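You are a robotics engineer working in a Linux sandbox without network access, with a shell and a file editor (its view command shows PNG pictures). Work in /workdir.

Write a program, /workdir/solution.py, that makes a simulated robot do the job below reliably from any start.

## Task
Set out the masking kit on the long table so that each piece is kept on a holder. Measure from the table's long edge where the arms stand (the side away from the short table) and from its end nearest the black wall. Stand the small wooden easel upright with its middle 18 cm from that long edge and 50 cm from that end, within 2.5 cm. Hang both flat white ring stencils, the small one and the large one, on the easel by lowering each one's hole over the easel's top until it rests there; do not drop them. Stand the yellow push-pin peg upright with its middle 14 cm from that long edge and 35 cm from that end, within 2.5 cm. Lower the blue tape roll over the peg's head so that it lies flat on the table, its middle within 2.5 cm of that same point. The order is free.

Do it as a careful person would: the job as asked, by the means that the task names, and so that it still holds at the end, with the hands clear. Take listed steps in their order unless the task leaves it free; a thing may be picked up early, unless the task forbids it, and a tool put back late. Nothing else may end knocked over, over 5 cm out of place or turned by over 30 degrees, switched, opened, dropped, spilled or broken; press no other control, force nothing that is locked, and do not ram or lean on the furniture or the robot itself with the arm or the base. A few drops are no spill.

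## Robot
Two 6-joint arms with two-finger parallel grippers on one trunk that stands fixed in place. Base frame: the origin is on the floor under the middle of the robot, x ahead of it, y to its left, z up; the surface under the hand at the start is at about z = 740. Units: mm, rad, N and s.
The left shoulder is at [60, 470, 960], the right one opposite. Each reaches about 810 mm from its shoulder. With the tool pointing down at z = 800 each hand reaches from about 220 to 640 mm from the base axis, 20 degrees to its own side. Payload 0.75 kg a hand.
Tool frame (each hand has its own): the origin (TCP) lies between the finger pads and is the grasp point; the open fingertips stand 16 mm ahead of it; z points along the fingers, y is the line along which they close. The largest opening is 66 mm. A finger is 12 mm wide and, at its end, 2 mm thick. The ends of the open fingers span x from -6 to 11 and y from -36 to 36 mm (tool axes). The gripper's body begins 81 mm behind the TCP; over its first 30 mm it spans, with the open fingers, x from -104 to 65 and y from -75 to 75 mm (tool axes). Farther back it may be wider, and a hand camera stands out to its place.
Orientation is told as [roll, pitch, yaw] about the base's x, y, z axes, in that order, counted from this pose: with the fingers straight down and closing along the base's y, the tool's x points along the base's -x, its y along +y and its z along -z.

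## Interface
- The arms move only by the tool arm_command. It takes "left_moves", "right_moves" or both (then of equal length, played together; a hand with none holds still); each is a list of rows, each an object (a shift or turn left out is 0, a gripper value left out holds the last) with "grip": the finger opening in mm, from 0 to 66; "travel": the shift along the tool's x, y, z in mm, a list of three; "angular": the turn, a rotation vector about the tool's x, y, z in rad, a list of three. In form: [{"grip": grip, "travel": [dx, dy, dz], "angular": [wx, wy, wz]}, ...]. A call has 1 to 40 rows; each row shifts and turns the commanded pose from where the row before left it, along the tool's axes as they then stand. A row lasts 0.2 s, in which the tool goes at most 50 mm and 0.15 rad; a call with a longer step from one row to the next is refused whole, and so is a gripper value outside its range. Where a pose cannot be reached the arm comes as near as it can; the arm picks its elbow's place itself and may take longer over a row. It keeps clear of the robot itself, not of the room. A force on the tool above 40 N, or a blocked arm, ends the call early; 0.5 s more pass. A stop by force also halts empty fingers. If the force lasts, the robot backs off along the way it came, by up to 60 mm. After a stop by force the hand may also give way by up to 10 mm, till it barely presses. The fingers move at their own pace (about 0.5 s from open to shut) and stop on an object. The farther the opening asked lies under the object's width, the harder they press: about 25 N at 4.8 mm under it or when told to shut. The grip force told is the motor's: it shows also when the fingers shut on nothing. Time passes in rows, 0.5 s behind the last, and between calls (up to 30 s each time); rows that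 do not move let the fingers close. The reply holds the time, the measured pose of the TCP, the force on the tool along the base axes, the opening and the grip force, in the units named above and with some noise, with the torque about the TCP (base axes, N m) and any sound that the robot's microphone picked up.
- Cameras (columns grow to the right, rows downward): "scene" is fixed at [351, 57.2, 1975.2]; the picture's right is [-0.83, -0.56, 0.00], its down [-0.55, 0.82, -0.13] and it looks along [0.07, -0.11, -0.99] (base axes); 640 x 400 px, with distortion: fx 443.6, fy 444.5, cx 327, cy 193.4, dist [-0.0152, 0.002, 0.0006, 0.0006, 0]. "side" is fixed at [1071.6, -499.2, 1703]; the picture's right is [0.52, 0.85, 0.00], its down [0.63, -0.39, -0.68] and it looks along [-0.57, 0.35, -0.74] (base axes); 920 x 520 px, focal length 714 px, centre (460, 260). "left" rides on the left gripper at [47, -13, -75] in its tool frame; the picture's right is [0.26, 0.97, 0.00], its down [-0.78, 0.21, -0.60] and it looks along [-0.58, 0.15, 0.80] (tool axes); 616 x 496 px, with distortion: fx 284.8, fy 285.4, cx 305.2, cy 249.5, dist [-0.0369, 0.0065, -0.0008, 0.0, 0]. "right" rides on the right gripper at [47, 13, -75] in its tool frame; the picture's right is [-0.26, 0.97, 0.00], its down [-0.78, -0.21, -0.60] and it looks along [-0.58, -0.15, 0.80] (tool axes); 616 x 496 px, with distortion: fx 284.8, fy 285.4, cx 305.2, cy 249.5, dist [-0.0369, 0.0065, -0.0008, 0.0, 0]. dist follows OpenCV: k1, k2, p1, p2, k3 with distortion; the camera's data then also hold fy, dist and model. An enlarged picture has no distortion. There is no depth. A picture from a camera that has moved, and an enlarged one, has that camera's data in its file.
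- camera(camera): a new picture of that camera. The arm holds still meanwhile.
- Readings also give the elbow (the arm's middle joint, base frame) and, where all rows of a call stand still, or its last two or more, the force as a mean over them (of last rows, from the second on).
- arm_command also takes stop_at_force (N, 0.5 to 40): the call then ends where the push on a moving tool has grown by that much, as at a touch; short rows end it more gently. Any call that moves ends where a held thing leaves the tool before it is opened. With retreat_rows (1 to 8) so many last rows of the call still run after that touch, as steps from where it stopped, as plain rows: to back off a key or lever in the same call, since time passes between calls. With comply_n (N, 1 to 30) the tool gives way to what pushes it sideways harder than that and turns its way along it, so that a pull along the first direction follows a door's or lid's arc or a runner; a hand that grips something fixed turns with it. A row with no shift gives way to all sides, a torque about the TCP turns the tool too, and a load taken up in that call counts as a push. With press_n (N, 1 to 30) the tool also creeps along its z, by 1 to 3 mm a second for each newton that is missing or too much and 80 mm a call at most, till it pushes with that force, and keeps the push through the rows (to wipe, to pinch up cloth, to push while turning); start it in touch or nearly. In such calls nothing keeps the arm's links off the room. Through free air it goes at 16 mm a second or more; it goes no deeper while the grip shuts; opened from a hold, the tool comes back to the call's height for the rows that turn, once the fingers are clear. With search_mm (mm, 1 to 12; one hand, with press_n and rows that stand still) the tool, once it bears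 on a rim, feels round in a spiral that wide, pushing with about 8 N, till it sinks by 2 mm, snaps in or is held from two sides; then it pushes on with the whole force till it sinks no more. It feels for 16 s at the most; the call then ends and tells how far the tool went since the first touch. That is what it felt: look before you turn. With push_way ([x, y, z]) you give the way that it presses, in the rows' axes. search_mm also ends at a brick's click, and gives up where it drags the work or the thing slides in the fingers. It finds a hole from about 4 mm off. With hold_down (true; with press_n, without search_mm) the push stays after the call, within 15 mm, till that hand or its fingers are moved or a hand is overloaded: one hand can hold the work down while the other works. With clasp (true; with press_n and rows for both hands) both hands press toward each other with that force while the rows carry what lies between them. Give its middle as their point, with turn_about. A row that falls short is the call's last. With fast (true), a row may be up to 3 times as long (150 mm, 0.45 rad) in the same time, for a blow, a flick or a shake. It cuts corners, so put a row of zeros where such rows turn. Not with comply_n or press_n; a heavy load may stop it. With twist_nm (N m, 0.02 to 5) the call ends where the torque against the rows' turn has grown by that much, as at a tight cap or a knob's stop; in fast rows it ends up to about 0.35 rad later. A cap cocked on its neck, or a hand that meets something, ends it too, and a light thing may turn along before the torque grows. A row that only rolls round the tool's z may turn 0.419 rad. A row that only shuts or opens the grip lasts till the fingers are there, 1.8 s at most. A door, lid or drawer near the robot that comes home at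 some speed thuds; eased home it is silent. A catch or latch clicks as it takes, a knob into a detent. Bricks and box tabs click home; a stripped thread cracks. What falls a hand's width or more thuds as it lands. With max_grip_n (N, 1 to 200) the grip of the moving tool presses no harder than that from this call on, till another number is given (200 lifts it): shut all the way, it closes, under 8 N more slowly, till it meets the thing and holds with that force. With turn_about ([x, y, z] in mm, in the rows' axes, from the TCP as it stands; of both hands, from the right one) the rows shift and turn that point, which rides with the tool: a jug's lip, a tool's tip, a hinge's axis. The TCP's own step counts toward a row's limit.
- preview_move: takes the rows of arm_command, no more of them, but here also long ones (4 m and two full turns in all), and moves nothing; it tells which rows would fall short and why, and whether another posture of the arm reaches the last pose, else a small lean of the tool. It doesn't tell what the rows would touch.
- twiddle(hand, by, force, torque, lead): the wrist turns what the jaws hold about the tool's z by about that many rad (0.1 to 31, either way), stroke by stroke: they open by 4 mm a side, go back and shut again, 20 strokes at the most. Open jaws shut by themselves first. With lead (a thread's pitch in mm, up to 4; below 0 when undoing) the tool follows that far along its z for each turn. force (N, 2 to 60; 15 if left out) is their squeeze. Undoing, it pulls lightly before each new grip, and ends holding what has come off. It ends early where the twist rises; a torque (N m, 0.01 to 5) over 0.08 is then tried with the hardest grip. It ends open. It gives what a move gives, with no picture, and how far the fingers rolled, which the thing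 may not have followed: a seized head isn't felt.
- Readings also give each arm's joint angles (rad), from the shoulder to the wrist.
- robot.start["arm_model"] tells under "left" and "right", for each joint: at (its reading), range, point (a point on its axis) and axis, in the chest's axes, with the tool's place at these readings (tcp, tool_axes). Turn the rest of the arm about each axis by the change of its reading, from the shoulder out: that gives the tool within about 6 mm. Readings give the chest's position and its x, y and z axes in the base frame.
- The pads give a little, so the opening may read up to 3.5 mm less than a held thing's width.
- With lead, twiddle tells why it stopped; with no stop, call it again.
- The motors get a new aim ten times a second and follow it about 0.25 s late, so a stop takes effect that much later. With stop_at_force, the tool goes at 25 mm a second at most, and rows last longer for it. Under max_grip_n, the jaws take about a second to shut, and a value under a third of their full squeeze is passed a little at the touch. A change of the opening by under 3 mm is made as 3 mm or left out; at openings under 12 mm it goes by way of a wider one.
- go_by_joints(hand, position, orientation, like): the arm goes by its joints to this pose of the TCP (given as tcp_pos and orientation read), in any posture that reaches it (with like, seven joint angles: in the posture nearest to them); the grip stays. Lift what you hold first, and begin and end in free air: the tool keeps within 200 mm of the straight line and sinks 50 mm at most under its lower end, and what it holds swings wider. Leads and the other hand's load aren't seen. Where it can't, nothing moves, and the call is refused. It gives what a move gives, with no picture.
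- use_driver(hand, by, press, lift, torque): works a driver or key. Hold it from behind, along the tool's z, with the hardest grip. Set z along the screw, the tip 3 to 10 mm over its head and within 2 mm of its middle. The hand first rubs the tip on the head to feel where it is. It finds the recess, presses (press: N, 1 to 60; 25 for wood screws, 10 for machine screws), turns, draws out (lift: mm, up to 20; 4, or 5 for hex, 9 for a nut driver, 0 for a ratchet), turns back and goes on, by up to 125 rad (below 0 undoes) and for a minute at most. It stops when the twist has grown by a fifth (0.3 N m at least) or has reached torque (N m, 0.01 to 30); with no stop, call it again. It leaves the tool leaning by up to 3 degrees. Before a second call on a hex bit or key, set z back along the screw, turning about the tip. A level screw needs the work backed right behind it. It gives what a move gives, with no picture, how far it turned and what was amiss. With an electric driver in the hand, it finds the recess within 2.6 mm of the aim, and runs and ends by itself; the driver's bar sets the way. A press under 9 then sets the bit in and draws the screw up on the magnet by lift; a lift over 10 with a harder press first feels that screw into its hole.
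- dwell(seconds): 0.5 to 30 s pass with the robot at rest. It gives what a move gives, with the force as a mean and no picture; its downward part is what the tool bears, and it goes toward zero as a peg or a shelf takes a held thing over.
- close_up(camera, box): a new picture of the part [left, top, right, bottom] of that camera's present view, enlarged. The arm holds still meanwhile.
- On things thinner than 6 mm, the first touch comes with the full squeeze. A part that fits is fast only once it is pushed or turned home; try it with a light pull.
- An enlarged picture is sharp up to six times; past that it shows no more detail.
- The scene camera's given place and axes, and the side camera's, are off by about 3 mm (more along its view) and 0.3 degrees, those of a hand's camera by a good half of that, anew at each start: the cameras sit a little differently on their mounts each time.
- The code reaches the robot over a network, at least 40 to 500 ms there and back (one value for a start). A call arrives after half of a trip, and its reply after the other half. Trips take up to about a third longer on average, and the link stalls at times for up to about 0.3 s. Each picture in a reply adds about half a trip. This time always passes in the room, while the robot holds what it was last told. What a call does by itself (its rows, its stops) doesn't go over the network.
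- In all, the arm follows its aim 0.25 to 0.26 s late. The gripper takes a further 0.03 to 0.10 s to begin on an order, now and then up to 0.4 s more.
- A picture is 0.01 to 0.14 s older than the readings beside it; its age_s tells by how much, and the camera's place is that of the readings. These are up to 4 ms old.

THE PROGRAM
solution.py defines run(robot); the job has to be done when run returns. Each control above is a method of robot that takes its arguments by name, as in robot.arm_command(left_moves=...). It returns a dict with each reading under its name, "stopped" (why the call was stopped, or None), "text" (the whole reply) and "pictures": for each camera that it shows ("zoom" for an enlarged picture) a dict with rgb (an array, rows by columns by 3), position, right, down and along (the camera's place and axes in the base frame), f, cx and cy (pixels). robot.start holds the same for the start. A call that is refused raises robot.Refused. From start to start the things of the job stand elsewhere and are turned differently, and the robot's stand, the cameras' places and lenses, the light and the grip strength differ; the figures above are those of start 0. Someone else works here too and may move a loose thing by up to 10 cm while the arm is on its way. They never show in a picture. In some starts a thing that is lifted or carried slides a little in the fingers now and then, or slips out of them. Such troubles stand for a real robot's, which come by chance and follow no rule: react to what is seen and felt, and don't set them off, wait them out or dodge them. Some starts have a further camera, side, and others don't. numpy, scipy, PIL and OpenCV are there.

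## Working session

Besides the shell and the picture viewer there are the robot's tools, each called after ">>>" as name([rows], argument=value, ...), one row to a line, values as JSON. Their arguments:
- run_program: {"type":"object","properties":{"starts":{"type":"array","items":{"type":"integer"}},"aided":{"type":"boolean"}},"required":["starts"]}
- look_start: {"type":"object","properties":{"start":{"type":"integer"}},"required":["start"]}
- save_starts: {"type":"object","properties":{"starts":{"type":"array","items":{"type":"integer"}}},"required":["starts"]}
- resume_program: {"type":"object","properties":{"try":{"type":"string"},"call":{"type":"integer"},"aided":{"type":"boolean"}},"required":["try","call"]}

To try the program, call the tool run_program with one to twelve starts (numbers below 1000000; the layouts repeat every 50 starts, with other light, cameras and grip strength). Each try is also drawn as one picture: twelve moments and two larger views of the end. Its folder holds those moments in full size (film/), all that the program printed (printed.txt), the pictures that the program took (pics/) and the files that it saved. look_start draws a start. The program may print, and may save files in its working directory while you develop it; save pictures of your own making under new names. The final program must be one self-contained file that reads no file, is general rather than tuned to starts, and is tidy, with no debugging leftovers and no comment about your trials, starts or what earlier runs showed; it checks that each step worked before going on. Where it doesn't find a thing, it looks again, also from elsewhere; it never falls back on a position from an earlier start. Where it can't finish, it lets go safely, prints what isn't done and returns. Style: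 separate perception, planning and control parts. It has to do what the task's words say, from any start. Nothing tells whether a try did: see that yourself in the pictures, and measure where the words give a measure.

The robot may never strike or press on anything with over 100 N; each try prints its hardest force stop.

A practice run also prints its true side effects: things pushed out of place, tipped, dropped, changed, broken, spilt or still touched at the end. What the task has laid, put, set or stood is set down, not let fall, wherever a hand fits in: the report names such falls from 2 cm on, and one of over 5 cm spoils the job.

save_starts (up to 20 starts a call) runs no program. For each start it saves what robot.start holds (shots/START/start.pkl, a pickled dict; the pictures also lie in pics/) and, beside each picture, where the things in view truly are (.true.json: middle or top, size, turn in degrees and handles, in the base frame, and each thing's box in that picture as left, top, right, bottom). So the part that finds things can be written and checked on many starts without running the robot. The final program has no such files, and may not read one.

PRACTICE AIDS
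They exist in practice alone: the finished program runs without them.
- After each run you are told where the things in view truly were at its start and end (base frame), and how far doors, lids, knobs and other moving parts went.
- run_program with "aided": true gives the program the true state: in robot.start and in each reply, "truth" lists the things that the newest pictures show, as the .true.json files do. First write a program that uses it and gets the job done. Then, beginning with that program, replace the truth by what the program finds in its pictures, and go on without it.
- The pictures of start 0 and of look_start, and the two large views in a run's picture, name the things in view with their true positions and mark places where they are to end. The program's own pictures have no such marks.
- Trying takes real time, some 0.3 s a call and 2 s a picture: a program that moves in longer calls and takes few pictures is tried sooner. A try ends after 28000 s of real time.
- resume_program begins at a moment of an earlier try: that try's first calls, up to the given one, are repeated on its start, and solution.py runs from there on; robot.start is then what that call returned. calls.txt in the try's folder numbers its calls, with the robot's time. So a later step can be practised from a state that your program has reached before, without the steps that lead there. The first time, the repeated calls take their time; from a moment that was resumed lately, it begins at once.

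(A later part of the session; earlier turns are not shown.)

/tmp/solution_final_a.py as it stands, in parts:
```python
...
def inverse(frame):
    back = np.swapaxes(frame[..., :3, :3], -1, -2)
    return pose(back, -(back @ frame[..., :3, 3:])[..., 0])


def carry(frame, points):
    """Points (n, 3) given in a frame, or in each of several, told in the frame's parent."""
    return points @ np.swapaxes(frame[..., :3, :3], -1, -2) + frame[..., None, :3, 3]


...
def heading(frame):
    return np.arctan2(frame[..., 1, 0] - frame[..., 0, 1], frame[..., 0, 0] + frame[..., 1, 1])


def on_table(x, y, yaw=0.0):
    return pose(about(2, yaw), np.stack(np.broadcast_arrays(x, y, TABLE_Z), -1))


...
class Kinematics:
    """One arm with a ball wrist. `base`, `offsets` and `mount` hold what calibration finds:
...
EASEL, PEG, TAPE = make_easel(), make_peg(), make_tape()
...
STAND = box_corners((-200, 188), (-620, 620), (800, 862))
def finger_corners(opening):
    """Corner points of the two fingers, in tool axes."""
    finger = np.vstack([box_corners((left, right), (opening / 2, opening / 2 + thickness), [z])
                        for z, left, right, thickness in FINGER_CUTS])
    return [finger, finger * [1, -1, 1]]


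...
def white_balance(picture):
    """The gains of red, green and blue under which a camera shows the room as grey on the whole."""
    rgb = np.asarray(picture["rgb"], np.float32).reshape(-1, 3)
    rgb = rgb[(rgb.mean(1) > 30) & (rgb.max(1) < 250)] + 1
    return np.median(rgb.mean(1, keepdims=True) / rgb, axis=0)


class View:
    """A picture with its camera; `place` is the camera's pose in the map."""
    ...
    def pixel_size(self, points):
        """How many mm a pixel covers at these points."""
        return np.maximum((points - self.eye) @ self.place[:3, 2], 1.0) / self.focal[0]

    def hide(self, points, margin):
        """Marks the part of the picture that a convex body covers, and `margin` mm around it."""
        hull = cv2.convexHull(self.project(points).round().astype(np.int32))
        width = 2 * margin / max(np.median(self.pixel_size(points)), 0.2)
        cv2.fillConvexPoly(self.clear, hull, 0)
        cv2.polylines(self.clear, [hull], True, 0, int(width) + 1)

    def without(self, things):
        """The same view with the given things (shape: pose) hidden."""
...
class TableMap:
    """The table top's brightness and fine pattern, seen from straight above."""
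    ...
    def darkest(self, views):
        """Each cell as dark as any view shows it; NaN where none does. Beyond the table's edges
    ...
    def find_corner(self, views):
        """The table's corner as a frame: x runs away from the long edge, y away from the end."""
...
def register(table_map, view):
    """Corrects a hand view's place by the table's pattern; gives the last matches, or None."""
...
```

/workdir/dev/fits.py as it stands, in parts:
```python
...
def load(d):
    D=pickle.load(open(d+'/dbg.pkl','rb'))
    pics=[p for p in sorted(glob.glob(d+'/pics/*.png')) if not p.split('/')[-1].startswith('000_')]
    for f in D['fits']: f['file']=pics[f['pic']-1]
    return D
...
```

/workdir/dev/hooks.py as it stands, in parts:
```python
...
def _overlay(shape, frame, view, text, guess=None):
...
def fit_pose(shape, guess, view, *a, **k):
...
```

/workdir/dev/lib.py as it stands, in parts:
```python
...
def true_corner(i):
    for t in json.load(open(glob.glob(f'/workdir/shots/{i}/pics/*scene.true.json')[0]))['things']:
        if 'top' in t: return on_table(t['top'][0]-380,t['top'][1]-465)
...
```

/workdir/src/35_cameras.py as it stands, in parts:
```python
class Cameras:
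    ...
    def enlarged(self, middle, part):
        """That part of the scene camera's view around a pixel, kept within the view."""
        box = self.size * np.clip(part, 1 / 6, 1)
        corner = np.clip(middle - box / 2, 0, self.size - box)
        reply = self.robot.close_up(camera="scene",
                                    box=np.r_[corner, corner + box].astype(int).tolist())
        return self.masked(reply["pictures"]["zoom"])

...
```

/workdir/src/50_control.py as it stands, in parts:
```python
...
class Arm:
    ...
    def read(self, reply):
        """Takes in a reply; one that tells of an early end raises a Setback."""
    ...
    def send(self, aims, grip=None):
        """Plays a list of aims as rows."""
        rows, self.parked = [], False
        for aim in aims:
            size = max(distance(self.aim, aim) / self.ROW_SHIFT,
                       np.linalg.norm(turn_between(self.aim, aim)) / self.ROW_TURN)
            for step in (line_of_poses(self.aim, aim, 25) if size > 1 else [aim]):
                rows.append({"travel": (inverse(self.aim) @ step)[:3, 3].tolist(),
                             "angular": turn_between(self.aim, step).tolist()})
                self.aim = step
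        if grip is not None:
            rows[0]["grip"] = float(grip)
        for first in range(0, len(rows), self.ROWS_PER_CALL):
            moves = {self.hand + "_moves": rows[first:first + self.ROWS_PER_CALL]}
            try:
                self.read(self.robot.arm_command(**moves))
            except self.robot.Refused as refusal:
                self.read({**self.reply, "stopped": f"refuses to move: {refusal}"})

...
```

View /workdir/runs/026_start39/film.png

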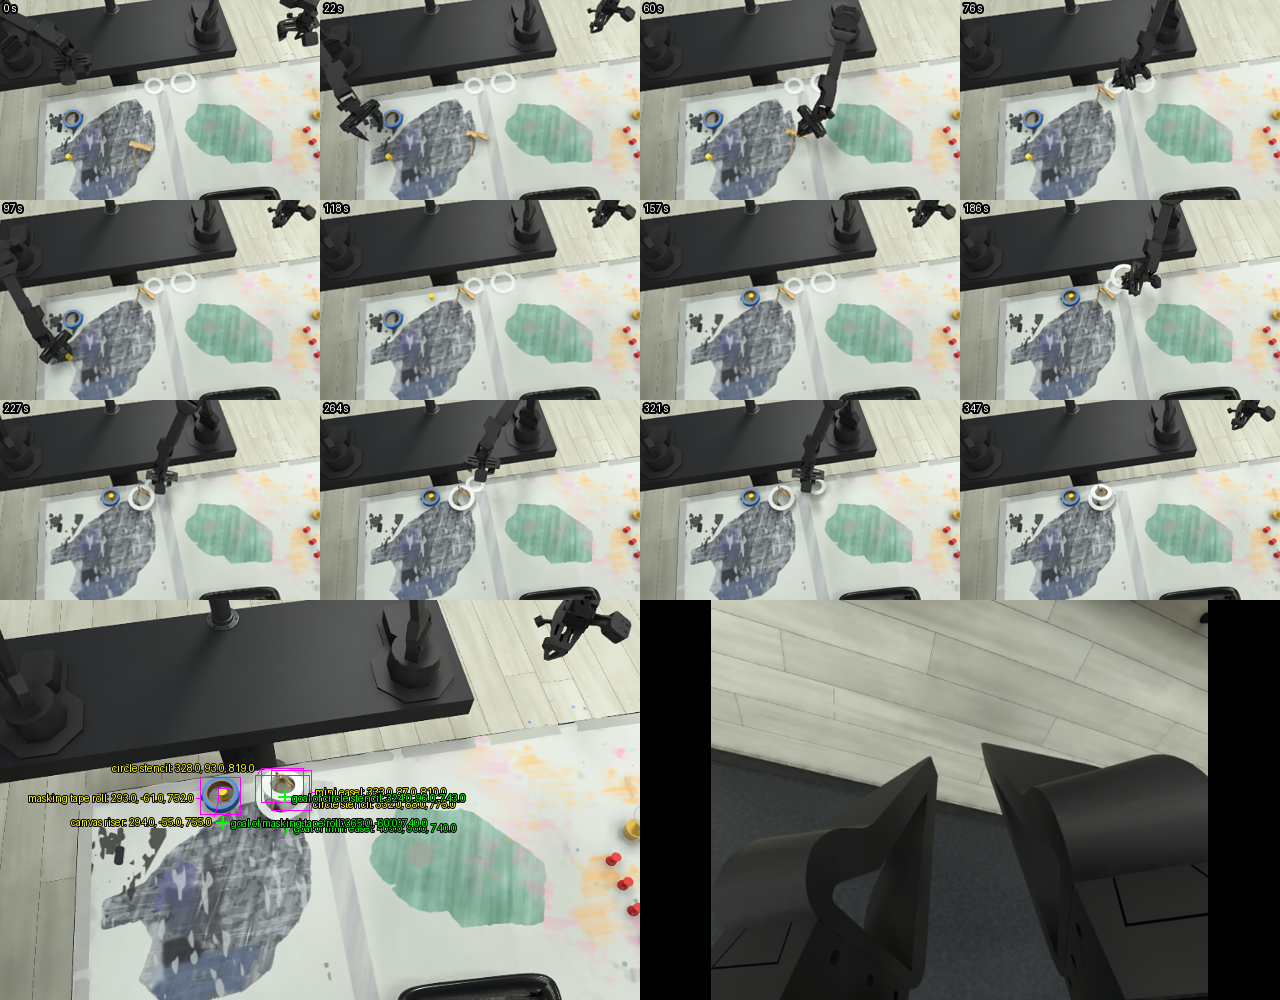

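```bash
cd /workdir; cat dev/replay.py; echo ------; cat dev/lib.py; echo ------; cat dev/t_corner0.py | head -60; echo -----; cat dev/hooks.py; ls runs | sed 's/_start.*//' | uniq -c; du -sh runs; df -h /workdir | tail -1
```

```text
exec(open('/workdir/dev/lib.py').read())
from PIL import Image
def load_pic(f):
    p=json.load(open(f[:-4]+'.json'));p['rgb']=np.asarray(Image.open(f).convert('RGB'));return p
SH={s.name:s for s in KIT}
if __name__=='__main__':
    d='/workdir/runs/007_start2';D=pickle.load(open(d+'/dbg.pkl','rb'))
    pics=[f for f in sorted(glob.glob(d+'/pics/*.png')) if int(f.split('/')[-1][:3])>58]
    print(len(pics),len(D['fits']))
    for (n,name,guess,frame,vs),f in zip(D['fits'],pics):
        if n in (5,6,7,8,97,98,99,137):
            v=View(load_pic(f));v.place=vs[0][1]
            if 'left' in f:
                b,o,m,seat=D['kin'][0];tool=v.place@inverse(m@seat)
                for fi in finger_corners(29.4 if n>96 else 58): v.hide(carry(tool,fi),1.5)
            s=fit_pose(SH[name],guess,[v],LOOSE if 96<n<100 else STANDING)
            print(n,f[-14:],round(s.support,2),round(s.visible,2),s.frame[:3,3]-[0,0,740],np.degrees(tilt_of(s.frame)))
------
import sys,pickle,json,time,glob
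exec(compile(''.join(open(f).read() for f in sorted(glob.glob('/workdir/src/*.py'))),'/tmp/all.py','exec'))
open('/tmp/all.py','w').write(''.join(open(f).read() for f in sorted(glob.glob('/workdir/src/*.py'))))
np.set_printoptions(suppress=True,linewidth=200,precision=1)
def truth(i):
    T={}
    for f in glob.glob(f'/workdir/shots/{i}/pics/*.true.json'):
        for t in json.load(open(f))['things']:
            if 'centre' in t and t['centre'][1]<600:
                T[{'mini easel':EASEL,'canvas riser':PEG,'masking tape roll':TAPE}.get(t['name']) or (LARGE_RING if t['size'][0]>120 else SMALL_RING)]=t
    return T
class R: pass
def true_corner(i):
    for t in json.load(open(glob.glob(f'/workdir/shots/{i}/pics/*scene.true.json')[0]))['things']:
        if 'top' in t: return on_table(t['top'][0]-380,t['top'][1]-465)
def setup(i):
    r=R();r.start=pickle.load(open(f'/workdir/shots/{i}/start.pkl','rb'))
    arms=[Arm(r,h) for h in HANDS]
    things={s:on_table(*t['centre'][:2],np.radians(t['yaw'])) for s,t in truth(i).items()}
    return arms,things,Agenda(true_corner(i))
def tilt_of(frame): return float(np.arccos(np.clip(frame[2, 2], -1, 1)))
------
exec(open('/workdir/dev/tour.py').read())
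for d in sorted(glob.glob('/workdir/runs/008_start*'))[:8]:
    i,arms,Q,V,rest,D=load_tour(d)
    tm=TableMap(Q)
    V=[v for v in V if register(tm,v) is not None]
    t=time.time();c=tm.find_corner(V);t=time.time()-t
    tc=true_corner(i)
    # map shift from first truth vs first fits
    T=truth(i); first={}
    for n,name,g,f,_ in D['fits'][:8]: first.setdefault(name,f)
    P=[(first[s.name][:2,3],np.array(T[s]['centre'][:2])) for s in T if s.name in first and np.linalg.norm(first[s.name][:2,3]-T[s]['centre'][:2])<30]
    a,b=map(np.array,zip(*P)); M,_=cv2.estimateAffinePartial2D(a,b,method=cv2.LMEDS)
    out=[]
    for mk in ((0,0),EASEL_MARK,PEG_MARK):
        p=(c@shift(*mk))[:2,3]; out.append(M@[*p,1]-(tc@shift(*mk))[:2,3])
    print(i,len(V),c[:2,3],round(np.degrees(heading(c)),2),tc[:2,3],'err',*out,'scale %.4f'%np.hypot(*M[0,:2]),round(t,1))
-----


# ---- development hooks (not part of the final program) ----
import pickle, time, traceback, zlib
np.set_printoptions(suppress=True, linewidth=200, precision=1)
_log = open('log.txt', 'w', buffering=1)
_state = {'n': 0, 't': 0.0, 'robot': None, 'fits': [], 'truth': []}
def LOG(*a): print(f"[{_state['t']:6.1f}]", *a, file=_log)
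def tilt_of(frame): return float(np.arccos(np.clip(frame[2, 2], -1, 1)))
def _desc(f): return f"{f[:3,3]-[0,0,TABLE_Z]} yaw {np.degrees(heading(f)):.0f} tilt {np.degrees(tilt_of(f)):.1f}"
def _overlay(shape, frame, view, text, guess=None):
    pts, _ = shape.outline(frame, view.eye)
    px = view.project(carry(frame, pts))
    lo, hi = np.maximum(px.min(0) - 40, 0), np.minimum(px.max(0) + 40, view.rgb.shape[1::-1])
    c, k = (lo + hi) / 2, 400 / max(np.max(hi - lo), 60)
    M = np.array([[k, 0, 200 - k * c[0]], [0, k, 200 - k * c[1]]])
    im = view.rgb.copy(); im[view.clear < 0.5] = im[view.clear < 0.5] * 0.75 + [45, 0, 45]
    im = cv2.warpAffine(im.clip(0, 255).astype(np.uint8), M, (400, 400))
    *_, found, vis = find_edges(shape, frame, view, 2)
    for p, f, v in zip(px, found, vis):
        cv2.circle(im, tuple(int(round(x)) for x in (p - c) * k + 200), 1, (0, 255, 0) if f else (255, 0, 0) if v else (0, 120, 255), -1)
    cv2.putText(im, text, (3, 14), 0, 0.45, (0, 0, 0), 3); cv2.putText(im, text, (3, 14), 0, 0.45, (255, 255, 0), 1)
    return im
_fit = fit_pose
def fit_pose(shape, guess, view, *a, **k):
    s = _fit(shape, guess, view, *a, **k)
    _state['n'] += 1
    import sys; who = sys._getframe(1).f_code.co_name
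    if who == 'examine': who = 'confirm'
    if who == 'fit_held': who = 'check_hold' if a[0] is GRIPPED else 'slide'
    LOG(f"  fit#{_state['n']} {shape.name} sup {s.support:.2f} vis {s.visible:.2f} mis {s.misfit:.2f}", _desc(s.frame), 'd', s.frame[:3, 3] - guess[:3, 3], 'rot', np.degrees(turn_between(guess, s.frame)), who)
    if who != 'watch' or s.support < 0.7:
        cv2.imwrite(f"fit_{_state['n']:03d}_0.jpg", _overlay(shape, s.frame, view, f"#{_state['n']} {shape.name} {s.support:.2f}/{s.visible:.2f} {who}")[..., ::-1])
    _state['fits'].append(dict(n=_state['n'], name=shape.name, who=who, guess=guess, frame=s.frame, place=view.place, pic=view.pic, support=s.support, visible=s.visible,
        clear=zlib.compress(np.packbits(view.clear > 0.5).tobytes()), pivot=a[1] if len(a) > 1 else None, hanging=bool(a) and a[0] is HANGING, truth=_state['truth'][-1][1] if _state['truth'] else None, t=_state['t']))
    return s
def _wrap(cls, name, after=None, before=None):
    f = getattr(cls, name)
    def g(self, *a, **k):
        if before: before(self, *a, **k)
        r = f(self, *a, **k)
        if after: after(self, r, *a, **k)
        return r
    setattr(cls, name, g)
_wrap(View, '__init__', lambda v, r, *a: setattr(v, 'pic', _state.get('pic', 0)))
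def _armlog(tag):
    def f(arm, r, *a, **k):
        w = arm.kin.tool(arm.target)
        LOG(f"  {arm.hand} {tag} at", arm.tool[:3, 3] - [0, 0, TABLE_Z], 'err', arm.tool[:3, 3] - w[:3, 3], f"{np.degrees(np.linalg.norm(turn_between(w, arm.tool))):.1f}deg gap {arm.gap} gf {arm.reply[arm.hand+'_grip_force']} F", arm.reply[arm.hand + '_wrist_force'], f'bend {arm.joints[2]-arm.kin.crook:.2f}')
    return f
for _n in ('touch_down', 'follow', 'settle', 'set_grip', 'hover', 'relax', 'retrace', 'withdraw'): _wrap(Arm, _n, _armlog(_n))
def _read(arm, r, reply):
    _state['t'] = reply['time']
    if reply.get('stopped'): LOG('STOPPED', reply['stopped'])
    extra = [l for l in reply.get('text', '').split('\n') if l and not l.startswith(('time', 'left', 'right', 'chest'))]
    if extra and reply['time'] > 0: LOG('TEXT', extra)
_wrap(Arm, 'read', before=lambda arm, reply: _read(arm, None, reply))
def _plan(pl, plan, *a):
    LOG('PLAN', pl.move.shape.name, 'aside' * pl.move.is_aside, plan and (plan.arm.hand, plan.hold.width, round(plan.hold.cost, 1), f'lean {180-np.degrees(tilt_of(plan.hold.frame)):.0f}', _desc(plan.start)))
_wrap(Planner, 'plan', _plan)
_wrap(Job, 'survey', lambda j, r: LOG('SURVEY', *[f'\n      {s.name}: {_desc(f)}' for s, f in j.things.items()]))
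_wrap(Job, 'learn_table', lambda j, r: LOG('CORNER', _desc(j.agenda.corner), 'base', j.arms[0].kin.base[:3, 3], [(np.degrees(a.kin.offsets), a.kin.mount[:3, 3]) for a in j.arms]))
_wrap(Job, 'put', lambda j, r, pl, *a: LOG('PUT', pl.move.shape.name, _desc(j.expected[pl.move.shape])))
_wrap(Setback, '__init__', lambda s, r, *a: LOG('SETBACK', *a))
_cal = calibrate
def calibrate(arms, s):
    e = _cal(arms, s); LOG('CAL', np.round(e, 1).tolist(), [len(x[2][0]) for x in s]); return e
class _Spy:
    def __init__(self, robot): self._r = robot; self.start = robot.start; self.Refused = robot.Refused; self.n = 0; self.pics = []
    def __getattr__(self, name):
        f = getattr(self._r, name)
        def g(**k):
            try: r = f(**k)
            except self.Refused as e: LOG('REFUSED', name, e, k if name == 'go_by_joints' else ''); raise
            self.n += 1
            if r.get('truth'):
                tr = r['truth']; tr = tr['things'] if isinstance(tr, dict) else tr
                _state['truth'].append((self.n, tr))
                line = ' '.join(f"{t['name'][:6]}{[int(c) for c in t['centre']]} y{t.get('yaw')} t{t.get('tilt')}" for t in tr if t['name'][:4] in ('mini', 'circ', 'canv', 'mask') and t['centre'][1] < 600)
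                if line != _state.get('line'): LOG('    truth', line)
                _state['line'] = line
            if r.get('pictures'): _state['pic'] = _state.get('pic', 0) + 1; LOG(f'    call {self.n} picture', list(r['pictures']))
            return r
        return g
def run(robot):
    t0 = time.time(); job = Job(_Spy(robot))
    try: job.run()
    except Exception: traceback.print_exc(); LOG(traceback.format_exc())
    LOG('END real', round(time.time() - t0), 'cpu', round(time.process_time()))
    pickle.dump({'fits': _state['fits'], 'truth': _state['truth'], 'kin': [(a.kin.base, a.kin.offsets, a.kin.mount, a.kin.seat) for a in job.arms]}, open('dbg.pkl', 'wb'))
      1 007
      8 008
      2 009
     12 010
     12 011
     12 012
      6 013
      6 014
      6 015
      4 016
     12 017
      8 024
      6 025
     10 026
6.2G	runs
/dev/vda        252G  8.7G   73G  11% /
```

```bash
cd /workdir; cat dev/tour.py; cat dev/t_cal.py | head -40; for r in 025_start1059 026_start39 026_start30; do ls runs/$r/pics | grep png | head -24 | tr '\n' ' '; echo; done; cat runs/026_start39/pics/009_left.json; ls shots | wc -l; ls runs/026_start39/film; ls runs
```

```text
exec(open("/workdir/dev/lib.py").read())
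from PIL import Image
def load_pic(f):
    p=json.load(open(f[:-4]+".json"));p["rgb"]=np.asarray(Image.open(f).convert("RGB"));return p
import os
class A: pass
def load_tour(d,ntour=12):
    i=int(d.split('start')[1]);cache=f'/tmp/tour_{os.path.basename(d)}.pkl'
    start={'pictures':{h:load_pic(f'{d}/pics/000_{h}.png') for h in HANDS}}
    s0=pickle.load(open(f'/workdir/shots/{i%50}/start.pkl','rb'))
    D=pickle.load(open(d+'/dbg.pkl','rb'));arms={}
    for h,k in zip(HANDS,D['kin']):
        a=A();a.hand=h;a.kin=Kinematics(s0,h);a.kin.base,a.kin.offsets,a.kin.mount,a.kin.seat=k;arms[h]=a
    pics=[f for f in sorted(glob.glob(d+'/pics/*.png')) if not os.path.basename(f).startswith('000')]
    Q=[View(load_pic(f)) for f in pics[:4]]
    for q in Q: q.hide(STAND,3)
    V=[]
    for f in pics[4:4+ntour]:
        h='left' if 'left' in f else 'right';a=arms[h];v=View(load_pic(f));v.hand=h
        v.joints=a.kin.solve(v.place@inverse(a.kin.seat));v.place=a.kin.camera(v.joints)
        for fi in finger_corners(66): v.hide(carry(a.kin.tool(v.joints),fi),1.5)
        V.append(v)
    return i,arms,Q,V,pics[4+ntour:],D
import re
def load_fits(d,want=None):
    """yields (n, name, guess, frame, view, hand, gap, truth line)"""
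    D=pickle.load(open(d+'/dbg.pkl','rb'));fits={f[0]:f for f in D['fits']}
    pics=[f for f in sorted(glob.glob(d+'/pics/*.png')) if not os.path.basename(f).startswith('000')]
    k=-1;gap={'left':66,'right':66}
    for l in open(d+'/log.txt'):
        if 'call ' in l and 'picture' in l: k+=1
        m=re.search(r'(left|right) \w+ at .* gap ([\d.]+)',l)
        if m: gap[m.group(1)]=float(m.group(2))
        m=re.search(r'fit#(\d+) ',l)
        if m:
            n,name,guess,frame,vs=fits[int(m.group(1))]
            if want and name not in want: continue
            v=View(load_pic(pics[k]));v.place=vs[0][1];h=next((h for h in HANDS if h in os.path.basename(pics[k])),None);tool=None
            if h:
                b,o,mt,seat=D['kin'][HANDS.index(h)];tool=v.place@inverse(mt@seat)
                for fi in finger_corners(gap[h]): v.hide(carry(tool,fi),1.5)
            v.tool=tool
            yield n,name,guess,frame,v,h,gap.get(h),l
import sys,pickle,json,time,glob
exec(''.join(open(f'/workdir/src/{n}.py').read() for n in ('10_basics','15_models','20_view','30_things')))
np.set_printoptions(suppress=True,linewidth=200,precision=1)
class A: pass
for run in ('006_start1','006_start7'):
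    o=pickle.load(open(f'/workdir/runs/{run}/out.pkl','rb'))
    t0=time.time()
    tm=TableMap([View(p) for p in o['map']]);print('map',time.time()-t0)
    cv2.imwrite(f'/workdir/viz/map_{run}.png',np.clip(128+tm.pattern*800,0,255).astype(np.uint8))
    arms={}
    for h in HANDS:
        a=A();a.kin=Kinematics(o['start'],h);arms[h]=a
    S=[];V=[]
    for h,j,r,p in o['shots']:
        t0=time.time()
        a=arms[h];v=View(p)
        print('seat',h,(inverse(a.kin.nominal(j))@v.place)[:3,3],a.kin.seat[:3,3],turn_between(inverse(a.kin.nominal(j))@v.place,a.kin.seat)*1000)
        v.place=a.kin.camera(j)
        for f in finger_corners(r[h+'_finger_gap']): v.hide(carry(a.kin.tool(j),f),6)
        m=register(tm,v)
        print(h,None if m is None else len(m[0]),v.eye-a.kin.camera(j)[:3,3],np.degrees(turn_between(a.kin.camera(j),v.place)),round(time.time()-t0,1))
        if m is not None: S.append((a,j,m));V.append(v)
    t0=time.time()
    print(np.round(calibrate(list(arms.values()),S),2).tolist(),time.time()-t0)
    for h,a in arms.items(): print(h,np.degrees(a.kin.offsets),a.kin.mount[:3,3])
    print(a.kin.base[:3,3])
    t0=time.time()
    try: c=tm.find_corner(V);print(c[:3,3],np.degrees(heading(c)),time.time()-t0)
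    except Setback as e: print(e)
    i=int(run.split('start')[1])
    for t in json.load(open(glob.glob(f'/workdir/shots/{i}/pics/*scene.true.json')[0]))['things']:
        if 'top' in t: print(t['top'][0]-380,t['top'][1]-465)
000_left.png 000_right.png 000_scene.png 000_side.png 004_zoom.png 005_zoom.png 006_zoom.png 007_zoom.png 009_left.png 012_left.png 014_left.png 017_left.png 019_left.png 023_right.png 026_right.png 028_right.png 030_right.png 033_right.png 036_scene.png 037_zoom.png 038_zoom.png 039_zoom.png 040_zoom.png 041_zoom.png 
000_left.png 000_right.png 000_scene.png 000_side.png 003_zoom.png 004_zoom.png 005_zoom.png 006_zoom.png 009_left.png 012_left.png 014_left.png 016_left.png 019_left.png 023_right.png 025_right.png 027_right.png 030_right.png 032_right.png 034_scene.png 035_zoom.png 036_zoom.png 037_zoom.png 038_zoom.png 039_zoom.png 
000_left.png 000_right.png 000_scene.png 000_side.png 004_zoom.png 005_zoom.png 006_zoom.png 007_zoom.png 009_left.png 012_left.png 014_left.png 016_left.png 019_left.png 023_right.png 025_right.png 027_right.png 030_right.png 032_right.png 035_scene.png 036_zoom.png 037_zoom.png 038_zoom.png 039_zoom.png 040_zoom.png 
{"position": [521.5, 249.7, 1051.5], "right": [-0.5556, -0.8272, -0.084], "down": [-0.8268, 0.5388, 0.1615], "along": [-0.0883, 0.1592, -0.9833], "f": 284.8, "cx": 305.2, "cy": 249.5, "fy": 285.4, "dist": [-0.0369, 0.0065, -0.0008, 0.0, 0], "model": "radial", "age_s": 0.041}150
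00_0s.png
01_22s.png
02_60s.png
03_76s.png
04_97s.png
05_118s.png
06_157s.png
07_186s.png
08_227s.png
09_264s.png
10_321s.png
11_347s.png
007_start2
008_start0
008_start1
008_start3
008_start4
008_start5
008_start6
008_start7
008_start8
009_start5
009_start7
010_start10
010_start11
010_start12
010_start13
010_start18
010_start2
010_start20
010_start28
010_start3
010_start6
010_start8
010_start9
011_start14
011_start15
011_start16
011_start17
011_start19
011_start21
011_start22
011_start23
011_start24
011_start25
011_start26
011_start4
012_start0
012_start1
012_start107
012_start113
012_start158
012_start206
012_start268
012_start27
012_start29
012_start69
012_start72
012_start74
013_start52
013_start54
013_start59
013_start68
013_start70
013_start77
014_start53
014_start55
014_start58
014_start60
014_start62
014_start67
015_start51
015_start56
015_start57
015_start61
015_start64
015_start66
016_start51
016_start64
016_start66
016_start73
017_start302
017_start353
017_start404
017_start455
017_start510
017_start561
017_start612
017_start665
017_start717
017_start770
017_start825
017_start878
024_start1001
024_start1006
024_start1014
024_start1058
024_start1106
024_start1151
024_start1170
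024_start353
025_start1001
025_start1052
025_start1059
025_start1106
025_start1122
025_start1123
026_start30
026_start31
026_start32
026_start33
026_start34
026_start35
026_start36
026_start37
026_start38
026_start39
```

```bash
cd /workdir; cat > dev/corner_lib.py <<'EOF'
exec(open("/workdir/dev/lib.py").read())
from PIL import Image
import os
def load_pic(f):
    p=json.load(open(f[:-4]+".json"));p["rgb"]=np.asarray(Image.open(f).convert("RGB"));return p
S0=pickle.load(open('/workdir/shots/0/start.pkl','rb'))
TOPS={30:(655,5),31:(605,55),32:(655,5),33:(605,-45),34:(655,5),35:(655,55),36:(655,5),37:(605,5),38:(605,-45),39:(605,55)}
def corner_truth(i):
    if i%50 in TOPS: x,y=TOPS[i%50]; return on_table(x-380,y-465)
    return true_corner(i%50)
def tour_of(d):
    """(TableMap, quarter views, registered hand views)"""
    pics=[f for f in sorted(glob.glob(d+'/pics/*.png')) if not os.path.basename(f).startswith('000')]
    gains={n:white_balance(load_pic(f'{d}/pics/000_{n}.png')) for n in ('scene','left','right')}
    Q=[View(load_pic(f),gains['scene']) for f in pics[:4]]
    for q in Q: q.hide(STAND,3)
    tm=TableMap(Q);V=[]
    cache=f'/tmp/places_{os.path.basename(d)}.pkl'
    places=pickle.load(open(cache,'rb')) if os.path.exists(cache) else {}
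    hands=list(itertools.takewhile(lambda f:'left' in f or 'right' in f,pics[4:]))
    for f in hands:
        h='left' if 'left' in f else 'right';v=View(load_pic(f),gains[h]);v.hand=h
        tool=v.place@inverse(Kinematics(S0,h).seat)
        for fi in finger_corners(66): v.hide(carry(tool,fi),1.5)
        if f not in places: places[f]=v.place if register(tm,v) is not None else None; places[f]=None if places[f] is None else v.place
        if places[f] is not None: v.place=places[f];V.append(v)
    pickle.dump(places,open(cache,'wb'))
    return tm,Q,V
def show(im):
    return np.nan_to_num(np.exp(im),nan=0).clip(0,255).astype(np.uint8)
EOF
cat > dev/t_corner1.py <<'EOF'
exec(open('/workdir/dev/corner_lib.py').read())
d='/workdir/runs/'+sys.argv[1];i=int(d.split('start')[1])
tm,Q,V=tour_of(d)
c=tm.find_corner(V);print(len(V),c[:2,3],np.degrees(heading(c)),corner_truth(i)[:2,3],'scene eye',Q[0].eye)
dk=tm.darkest(V)
def col(im):
    o=cv2.cvtColor(show(im),cv2.COLOR_GRAY2BGR);o[np.isnan(im)]=(120,0,120);return o
a,b=col(np.where(tm.seen,tm.grey,np.nan)),col(dk)
for o in (a,b):
    for fr,k in ((c,(0,0,255)),(corner_truth(i),(0,255,0))):
        P=carry(fr,np.array([[500,0,0],[0,0,0],[0,1100,0.]]))
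        p=((P-tm.points[0,0])/tm.CELL)[:,1::-1].round().astype(np.int32)
        cv2.polylines(o,[p],False,k,1)
cv2.imwrite('/workdir/viz/a.png',np.vstack([a[:400],b[:400]]))
EOF
time python dev/t_corner1.py 026_start39
```

```text
10 [ 154.6 -403.9] -0.34377467707848786 [ 225. -410.] scene eye [ 947.4   91.3 1934.8]
real	0m8.887s
user	0m8.219s
sys	0m0.939s
```

View /workdir/viz/a.png

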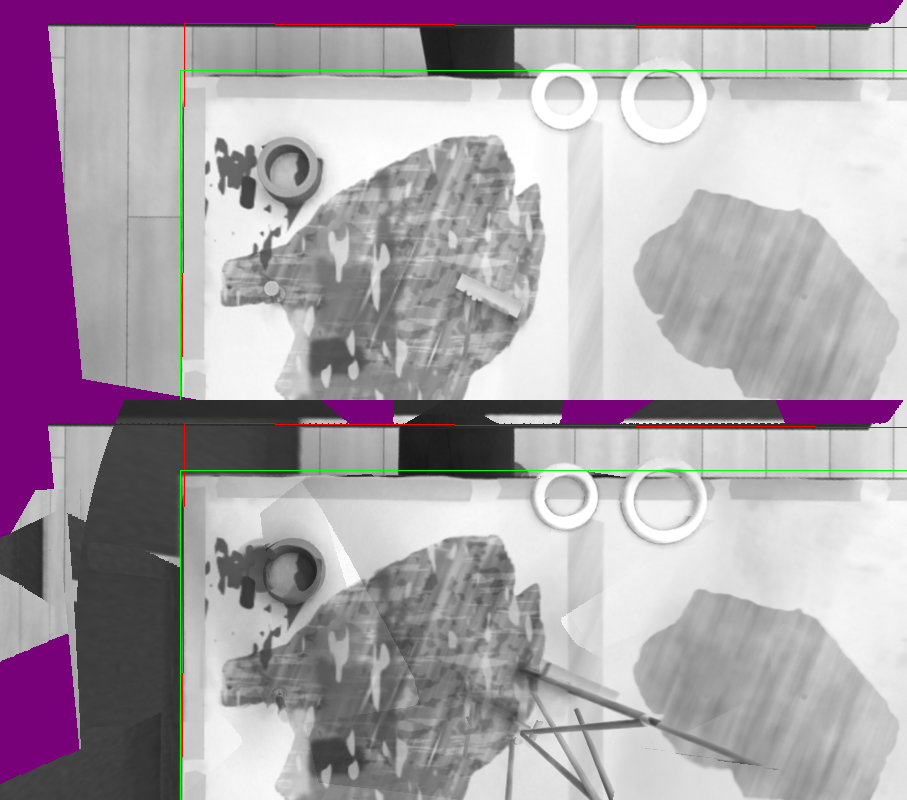

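```bash
cd /workdir; cat > dev/t_corner2.py <<'EOF'
exec(open('/workdir/dev/corner_lib.py').read())
d='/workdir/runs/'+sys.argv[1];i=int(d.split('start')[1])
tm,Q,V=tour_of(d)
ims=[]
for g,s in [(tm.grey,tm.seen)]+[(f[0],f[2]) for f in map(tm.flatten,V)]:
    o=cv2.cvtColor(show(g),cv2.COLOR_GRAY2BGR);o[~s]=(120,0,120)
    ims.append(cv2.resize(o[:330],None,fx=0.5,fy=0.5,interpolation=cv2.INTER_AREA))
while len(ims)%3: ims.append(0*ims[0])
cv2.imwrite('/workdir/viz/a.png',np.vstack([np.hstack(ims[k:k+3]) for k in range(0,len(ims),3)]))
EOF
python dev/t_corner2.py 026_start39
cat > dev/t_corner_cache.py <<'EOF'
exec(open('/workdir/dev/corner_lib.py').read())
D=sorted(glob.glob('/workdir/runs/0*_start*'))[::-1]
for d in D[int(sys.argv[1])::2]:
    n=os.path.basename(d)
    if os.path.exists(f'/tmp/flat_{n}.npz'): continue
    try:
        tm,Q,V=tour_of(d)
        L=[np.where(tm.seen,tm.grey,np.nan)]+[np.where(f[2],f[0],np.nan) for f in map(tm.flatten,V)]
        c=tm.find_corner(V)
        np.savez_compressed(f'/tmp/flat_{n}.npz',L=np.array(L,np.float16),eyes=np.array([Q[0].eye]+[v.eye for v in V]),old=c)
        print(n,len(V),c[:2,3]-corner_truth(int(n.split('start')[1]))[:2,3],flush=True)
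    except Exception as e: print(n,'ERR',repr(e),flush=True)
EOF
(OMP_NUM_THREADS=1 python dev/t_corner_cache.py 0 > /tmp/cc0.txt 2>&1 &) ; (OMP_NUM_THREADS=1 python dev/t_corner_cache.py 1 > /tmp/cc1.txt 2>&1 &)
```

```text
(no output)
```

View /workdir/viz/a.png

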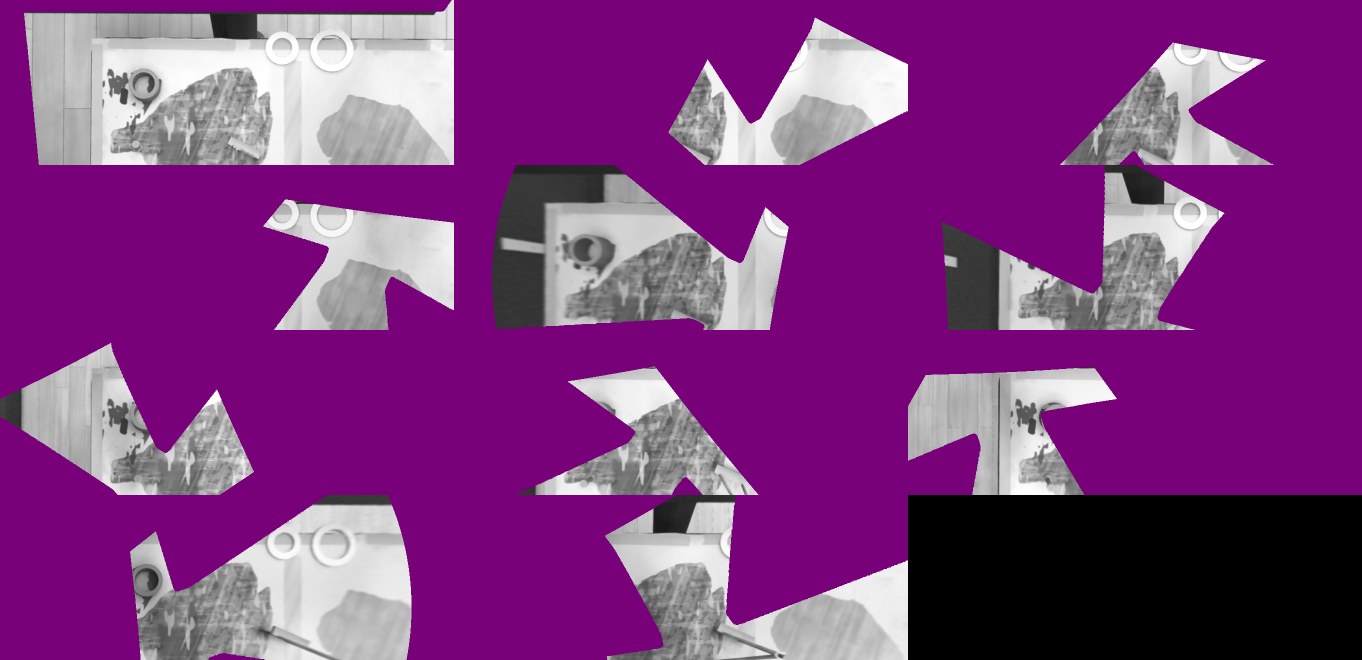

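```bash
cd /workdir; ls runs/026_start38/pics | grep png | sed 's/.png//' | tr '\n' ' '; echo; awk '{printf "%s:%s:%s ", $1,$2,$4}' runs/026_start38/calls.txt | sed 's/arm_command/A/g; s/go_by_joints/J/g; s/camera/C/g; s/close_up/Z/g' | cut -c1-2600
```

```text
000_left 000_right 000_scene 000_side 004_zoom 005_zoom 006_zoom 007_zoom 009_left 012_left 014_left 016_left 019_left 023_right 025_right 027_right 030_right 032_right 034_scene 035_zoom 036_zoom 037_zoom 038_zoom 039_zoom 043_scene 044_left 046_left 050_left 056_left 059_left 060_scene 062_left 063_scene 065_left 068_left 076_zoom 077_zoom 078_zoom 079_zoom 080_zoom 084_scene 085_right 087_right 093_right 097_right 100_right 101_scene 103_right 104_scene 106_right 108_right 116_zoom 117_zoom 118_zoom 119_zoom 120_scene 121_zoom 122_zoom 123_zoom 124_zoom 125_zoom 126_zoom 127_zoom 131_scene 132_right 134_right 139_right 141_right 144_right 145_scene 147_right 148_scene 150_right 151_right 157_right 164_zoom 165_zoom 166_zoom 167_zoom 168_scene 169_zoom 170_zoom 171_zoom 172_zoom 173_zoom 174_zoom 175_zoom 178_scene 179_left 181_left 184_left 189_left 192_left 193_scene 195_left 196_scene 198_left 199_left 205_left 211_zoom 212_zoom 213_zoom 214_zoom 216_scene 217_zoom 218_zoom 219_zoom 220_zoom 221_zoom 224_scene 228_zoom 229_zoom 230_zoom 231_zoom 232_scene 233_zoom 234_zoom 235_zoom 236_zoom 237_zoom 240_scene 241_left 243_left 246_left 251_left 255_left 256_scene 258_left 259_scene 266_zoom 267_zoom 268_zoom 269_zoom 270_scene 271_zoom 272_zoom 273_zoom 274_zoom 275_zoom 278_scene 282_zoom 283_zoom 284_zoom 285_zoom 286_scene 287_zoom 288_zoom 289_zoom 290_zoom 291_zoom 294_scene 295_left 297_left 300_left 305_left 308_left 309_scene 311_left 312_scene 314_left 315_left 319_left 326_zoom 327_zoom 328_zoom 329_zoom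 330_scene 331_zoom 332_zoom 333_zoom 334_zoom 335_zoom 
1:3.3:J 2:6.2:J 3:6.3:Z 4:6.5:Z 5:6.7:Z 6:6.8:Z 7:10.2:J 8:10.3:C 9:12.1:J 10:12.2:C 11:14.4:J 12:14.5:C 13:16.4:J 14:16.5:C 15:18.3:J 16:18.4:C 17:21.3:J 18:24.1:J 19:24.2:C 20:26.0:J 21:26.1:C 22:28.3:J 23:28.4:C 24:30.3:J 25:30.4:C 26:32.2:J 27:32.4:C 28:35.2:J 29:41.6:C 30:42.2:Z 31:43.0:Z 32:43.5:Z 33:43.8:Z 34:46.2:Z 35:49.2:J 36:50.7:A 37:50.8:C 38:51.3:C 39:52.9:A 40:53.0:C 41:55.6:A 42:56.4:A 43:56.5:C 44:58.9:A 45:59.9:A 46:60.8:A 47:61.6:A 48:61.7:C 49:62.9:A 50:64.9:A 51:65.0:C 52:65.2:C 53:66.8:A 54:66.9:C 55:67.1:C 56:69.2:A 57:69.3:C 58:70.8:A 59:71.7:A 60:71.8:C 61:73.9:A 62:74.9:A 63:78.4:A 64:80.0:A 65:82.6:J 66:82.7:Z 67:82.9:Z 68:83.1:Z 69:83.5:Z 70:83.8:Z 71:87.3:J 72:88.6:A 73:88.7:C 74:89.1:C 75:91.3:A 76:91.4:C 77:93.7:A 78:94.5:A 79:95.4:A 80:96.2:A 81:96.3:C 82:98.5:A 83:99.3:A 84:99.4:C 85:101.1:A 86:102.5:A 87:102.6:C 88:102.8:C 89:106.4:A 90:106.5:C 91:106.8:C 92:109.3:A 93:109.4:C 94:110.7:A 95:110.8:C 96:113.0:A 97:114.9:A 98:118.1:A 99:120.4:A 100:123.4:J 101:123.5:Z 102:123.8:Z 103:124.0:Z 104:124.2:Z 105:124.6:C 106:124.8:Z 107:125.0:Z 108:125.3:Z 109:125.7:Z 110:126.0:Z 111:126.3:Z 112:126.6:Z 113:130.2:J 114:131.7:A 115:131.8:C 116:132.2:C 117:134.7:A 118:134.8:C 119:137.1:A 120:137.9:A 121:138.9:A 122:139.0:C 123:141.1:A 124:141.2:C 125:142.5:A 126:144.3:A 127:144.4:C 128:144.6:C 129:147.4:A 130:147.5:C 131:147.7:C 132:150.8:A 133:150.9:C 134:151.1:C 135:152.3:A 136:153.2:A 137:154.0:A 138:155.6:A 139:155.7:C 140:157.5:A 141:158.5:A 142:161.1:A 143:163.1:A 144:166.0:J 145:166.1:Z 146:166.3:Z 147:166.6:Z 148:166.8:Z 149:167.1:C 150:167.3:Z 151:167.5:Z 152:167.8:Z 153:168.2:Z 154:168.5:Z 155:168.8:Z 156:169.1:Z 157:173.2:J 158:174.6:A 159:174.7:C 160:175.1:C 161:178.1:A 162:178.2:C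 163:181.0:A 164:181.8:A 165:181.9:C 166:184.5:A 167:185.5:A 168:186.3:A 169:186.4:C 170:187.6:A 171:189.8:A 172:189.9:C 173:190.2:C 174:195.0:A 175:195.1:C 176:195.3:C 177:199.7:A 178:199.8:C 179:200.0:C 180:201.2:A 181:202.0:A 182:202.8:A 183:206.2:A 184:206.3:C 185:208.1:A 186:208.9:A 187:212.1:A 188:213.7:A 189:216.4:J 190:216.5:Z 191:216.7:Z 192:216.9:Z 193:217.2:Z 194:217.5:C 195:217.7:Z 196:218.1:Z 197:218.4:Z 198:218.7:Z 199:219.0:Z 200:225.4:J 201:226.9:A 202:227.0:C 203:229.5:A 204:230.5:A 205:233.6:J 206:233.7:Z 207:233.9:Z 208:234.2:Z 209:234.4:Z 210:234.7:C 211:234.9:Z 212:235.3:Z 213:235.6:Z 214:235.8:Z 215:236.0:Z 216:241.6:J 217:242.8:A 218:242.9:C 219:243.3:C 220:245.7:A 221:246.0:C 222:247.9:A 223:248.7:A 224:248.8:C 225:250.6:A 226:251.6:A 227:252.7:A 228:253.5:A 229:253.6:C 230:254.7:A 231:256.3:A 232:256.4:C 233:256.7:C 23
```

View /workdir/runs/026_start38/film.png

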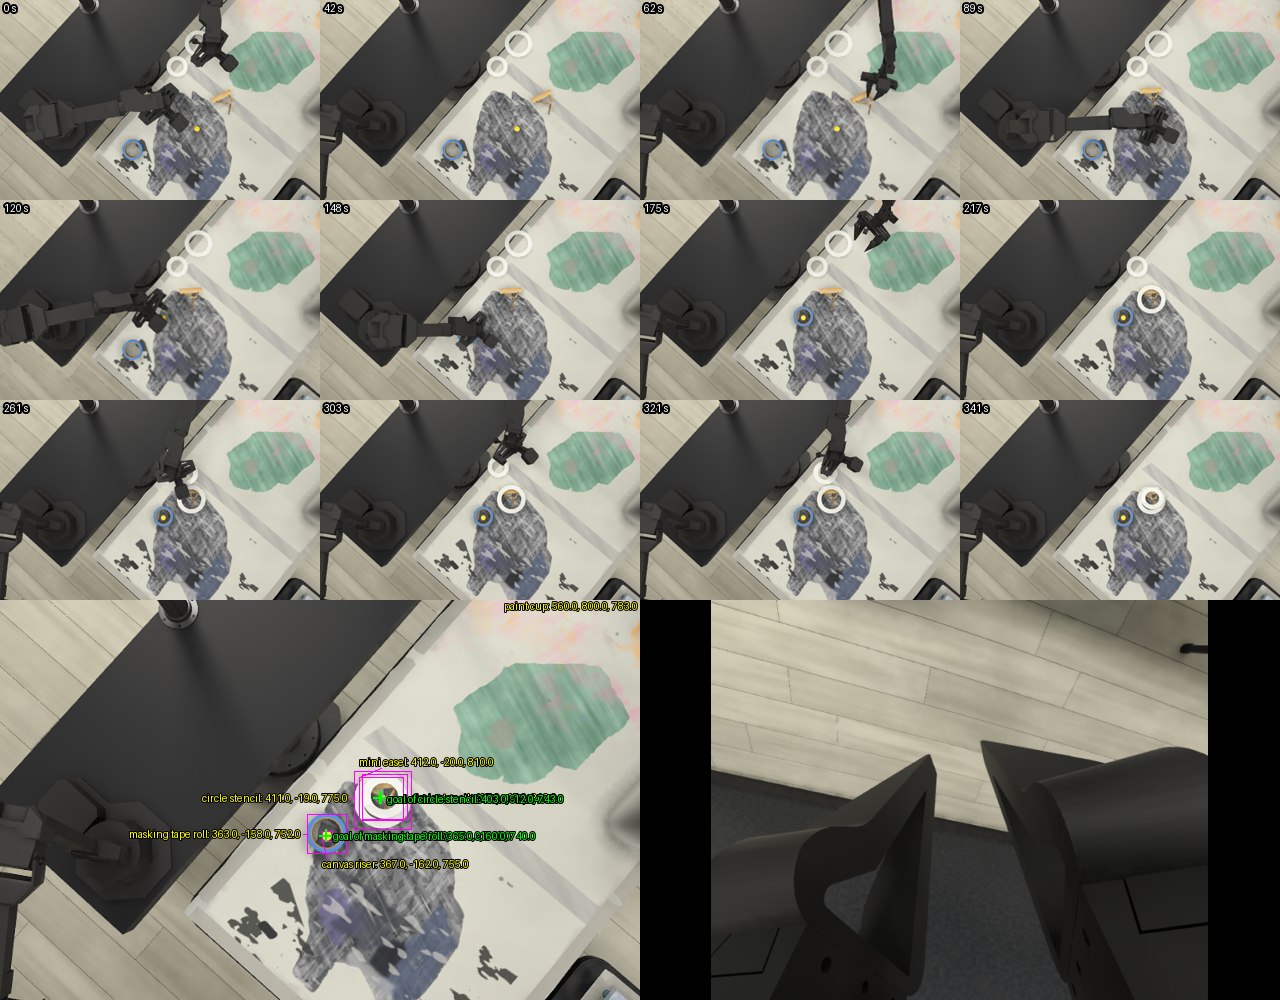

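```bash
cd /workdir; cat > dev/t_peg38.py <<'EOF'
exec(open('/workdir/dev/corner_lib.py').read())
src=open('/workdir/dev/hooks.py').read();exec(src[src.index('def _overlay'):src.index('_fit = fit_pose')])
d='/workdir/runs/026_start38';g=white_balance(load_pic(d+'/pics/000_scene.png'));print(g)
V=lambda n:View(load_pic(glob.glob(f'{d}/pics/{n:03d}_*.png')[0]),g)
tape=fit_pose(TAPE,on_table(363,-158),V(213));print(tape.frame[:3,3],tape.support)
T={TAPE:tape.frame};ims=[]
p0=fit_pose(PEG,on_table(367,-162),V(214).without(T)).frame
for n in (37,117,119,124,125,126,167,170,171,172,214,217,218,219,131,178,193,216,224,240,256,259,278,294):
    v=V(n).without(T if n>160 else {});s=fit_pose(PEG,p0 if n>100 else on_table(516,-100),v)
    print(n,s.frame[:3,3],round(s.support,2),round(s.visible,2),round(s.misfit,2),v.pixel_size(p0[:3,3]).round(2))
    ims.append(cv2.resize(_overlay(PEG,s.frame,v,f'{n} {s.support:.2f}/{s.visible:.2f}'),(260,260)))
cv2.imwrite('viz/a.png',np.vstack([np.hstack(ims[k:k+6]) for k in range(0,24,6)])[...,::-1])
EOF
python dev/t_peg38.py; cat /tmp/cc0.txt /tmp/cc1.txt | wc -l
```

```text
[1.  1.  1.1]
[ 364.7 -154.6  739.8] 1.0
37 [ 516. -100.  740.] 0.0 0.0 0.0 0.41
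117 [ 370.5 -160.   740. ] 0.0 0.0 0.0 0.5
119 [ 370.1 -160.4  740. ] 0.76 0.68 1.13 0.39
124 [ 370.2 -160.4  740. ] 0.74 0.7 1.11 0.39
125 [ 370.2 -160.4  740. ] 0.69 0.59 1.09 0.39
126 [ 370.3 -160.1  740. ] 0.78 0.68 0.98 0.39
167 [ 370.2 -160.1  740. ] 0.78 0.68 0.94 0.39
170 [ 370.5 -160.   740. ] 0.0 0.0 0.0 0.39
171 [ 370.5 -160.   740. ] 0.0 0.0 0.0 0.39
172 [ 370.3 -160.2  740. ] 0.73 0.68 0.98 0.39
214 [ 370.2 -160.1  740. ] 0.78 0.68 0.92 0.39
217 [ 370.2 -160.1  740. ] 0.78 0.68 0.94 0.39
218 [ 370.3 -160.1  740. ] 0.78 0.68 0.96 0.39
219 [ 370.  -160.3  740. ] 0.76 0.7 1.11 0.38
131 [ 370.8 -160.2  740. ] 1.0 0.85 0.68 2.31
178 [ 374.1 -163.9  740. ] 0.69 0.79 0.87 2.31
193 [ 374.2 -163.9  740. ] 0.69 0.79 0.91 2.31
216 [ 374.9 -162.9  740. ] 0.37 0.77 1.39 2.31
224 [ 374.1 -163.7  740. ] 0.68 0.8 0.92 2.31
240 [ 373.8 -163.7  740. ] 0.74 0.8 0.82 2.31
256 [ 374.7 -163.5  740. ] 0.45 0.8 1.35 2.31
259 [ 374.  -163.7  740. ] 0.68 0.8 0.92 2.31
278 [ 374.5 -163.5  740. ] 0.64 0.8 1.27 2.31
294 [ 374.7 -163.3  740. ] 0.35 0.82 1.37 2.31
13
```

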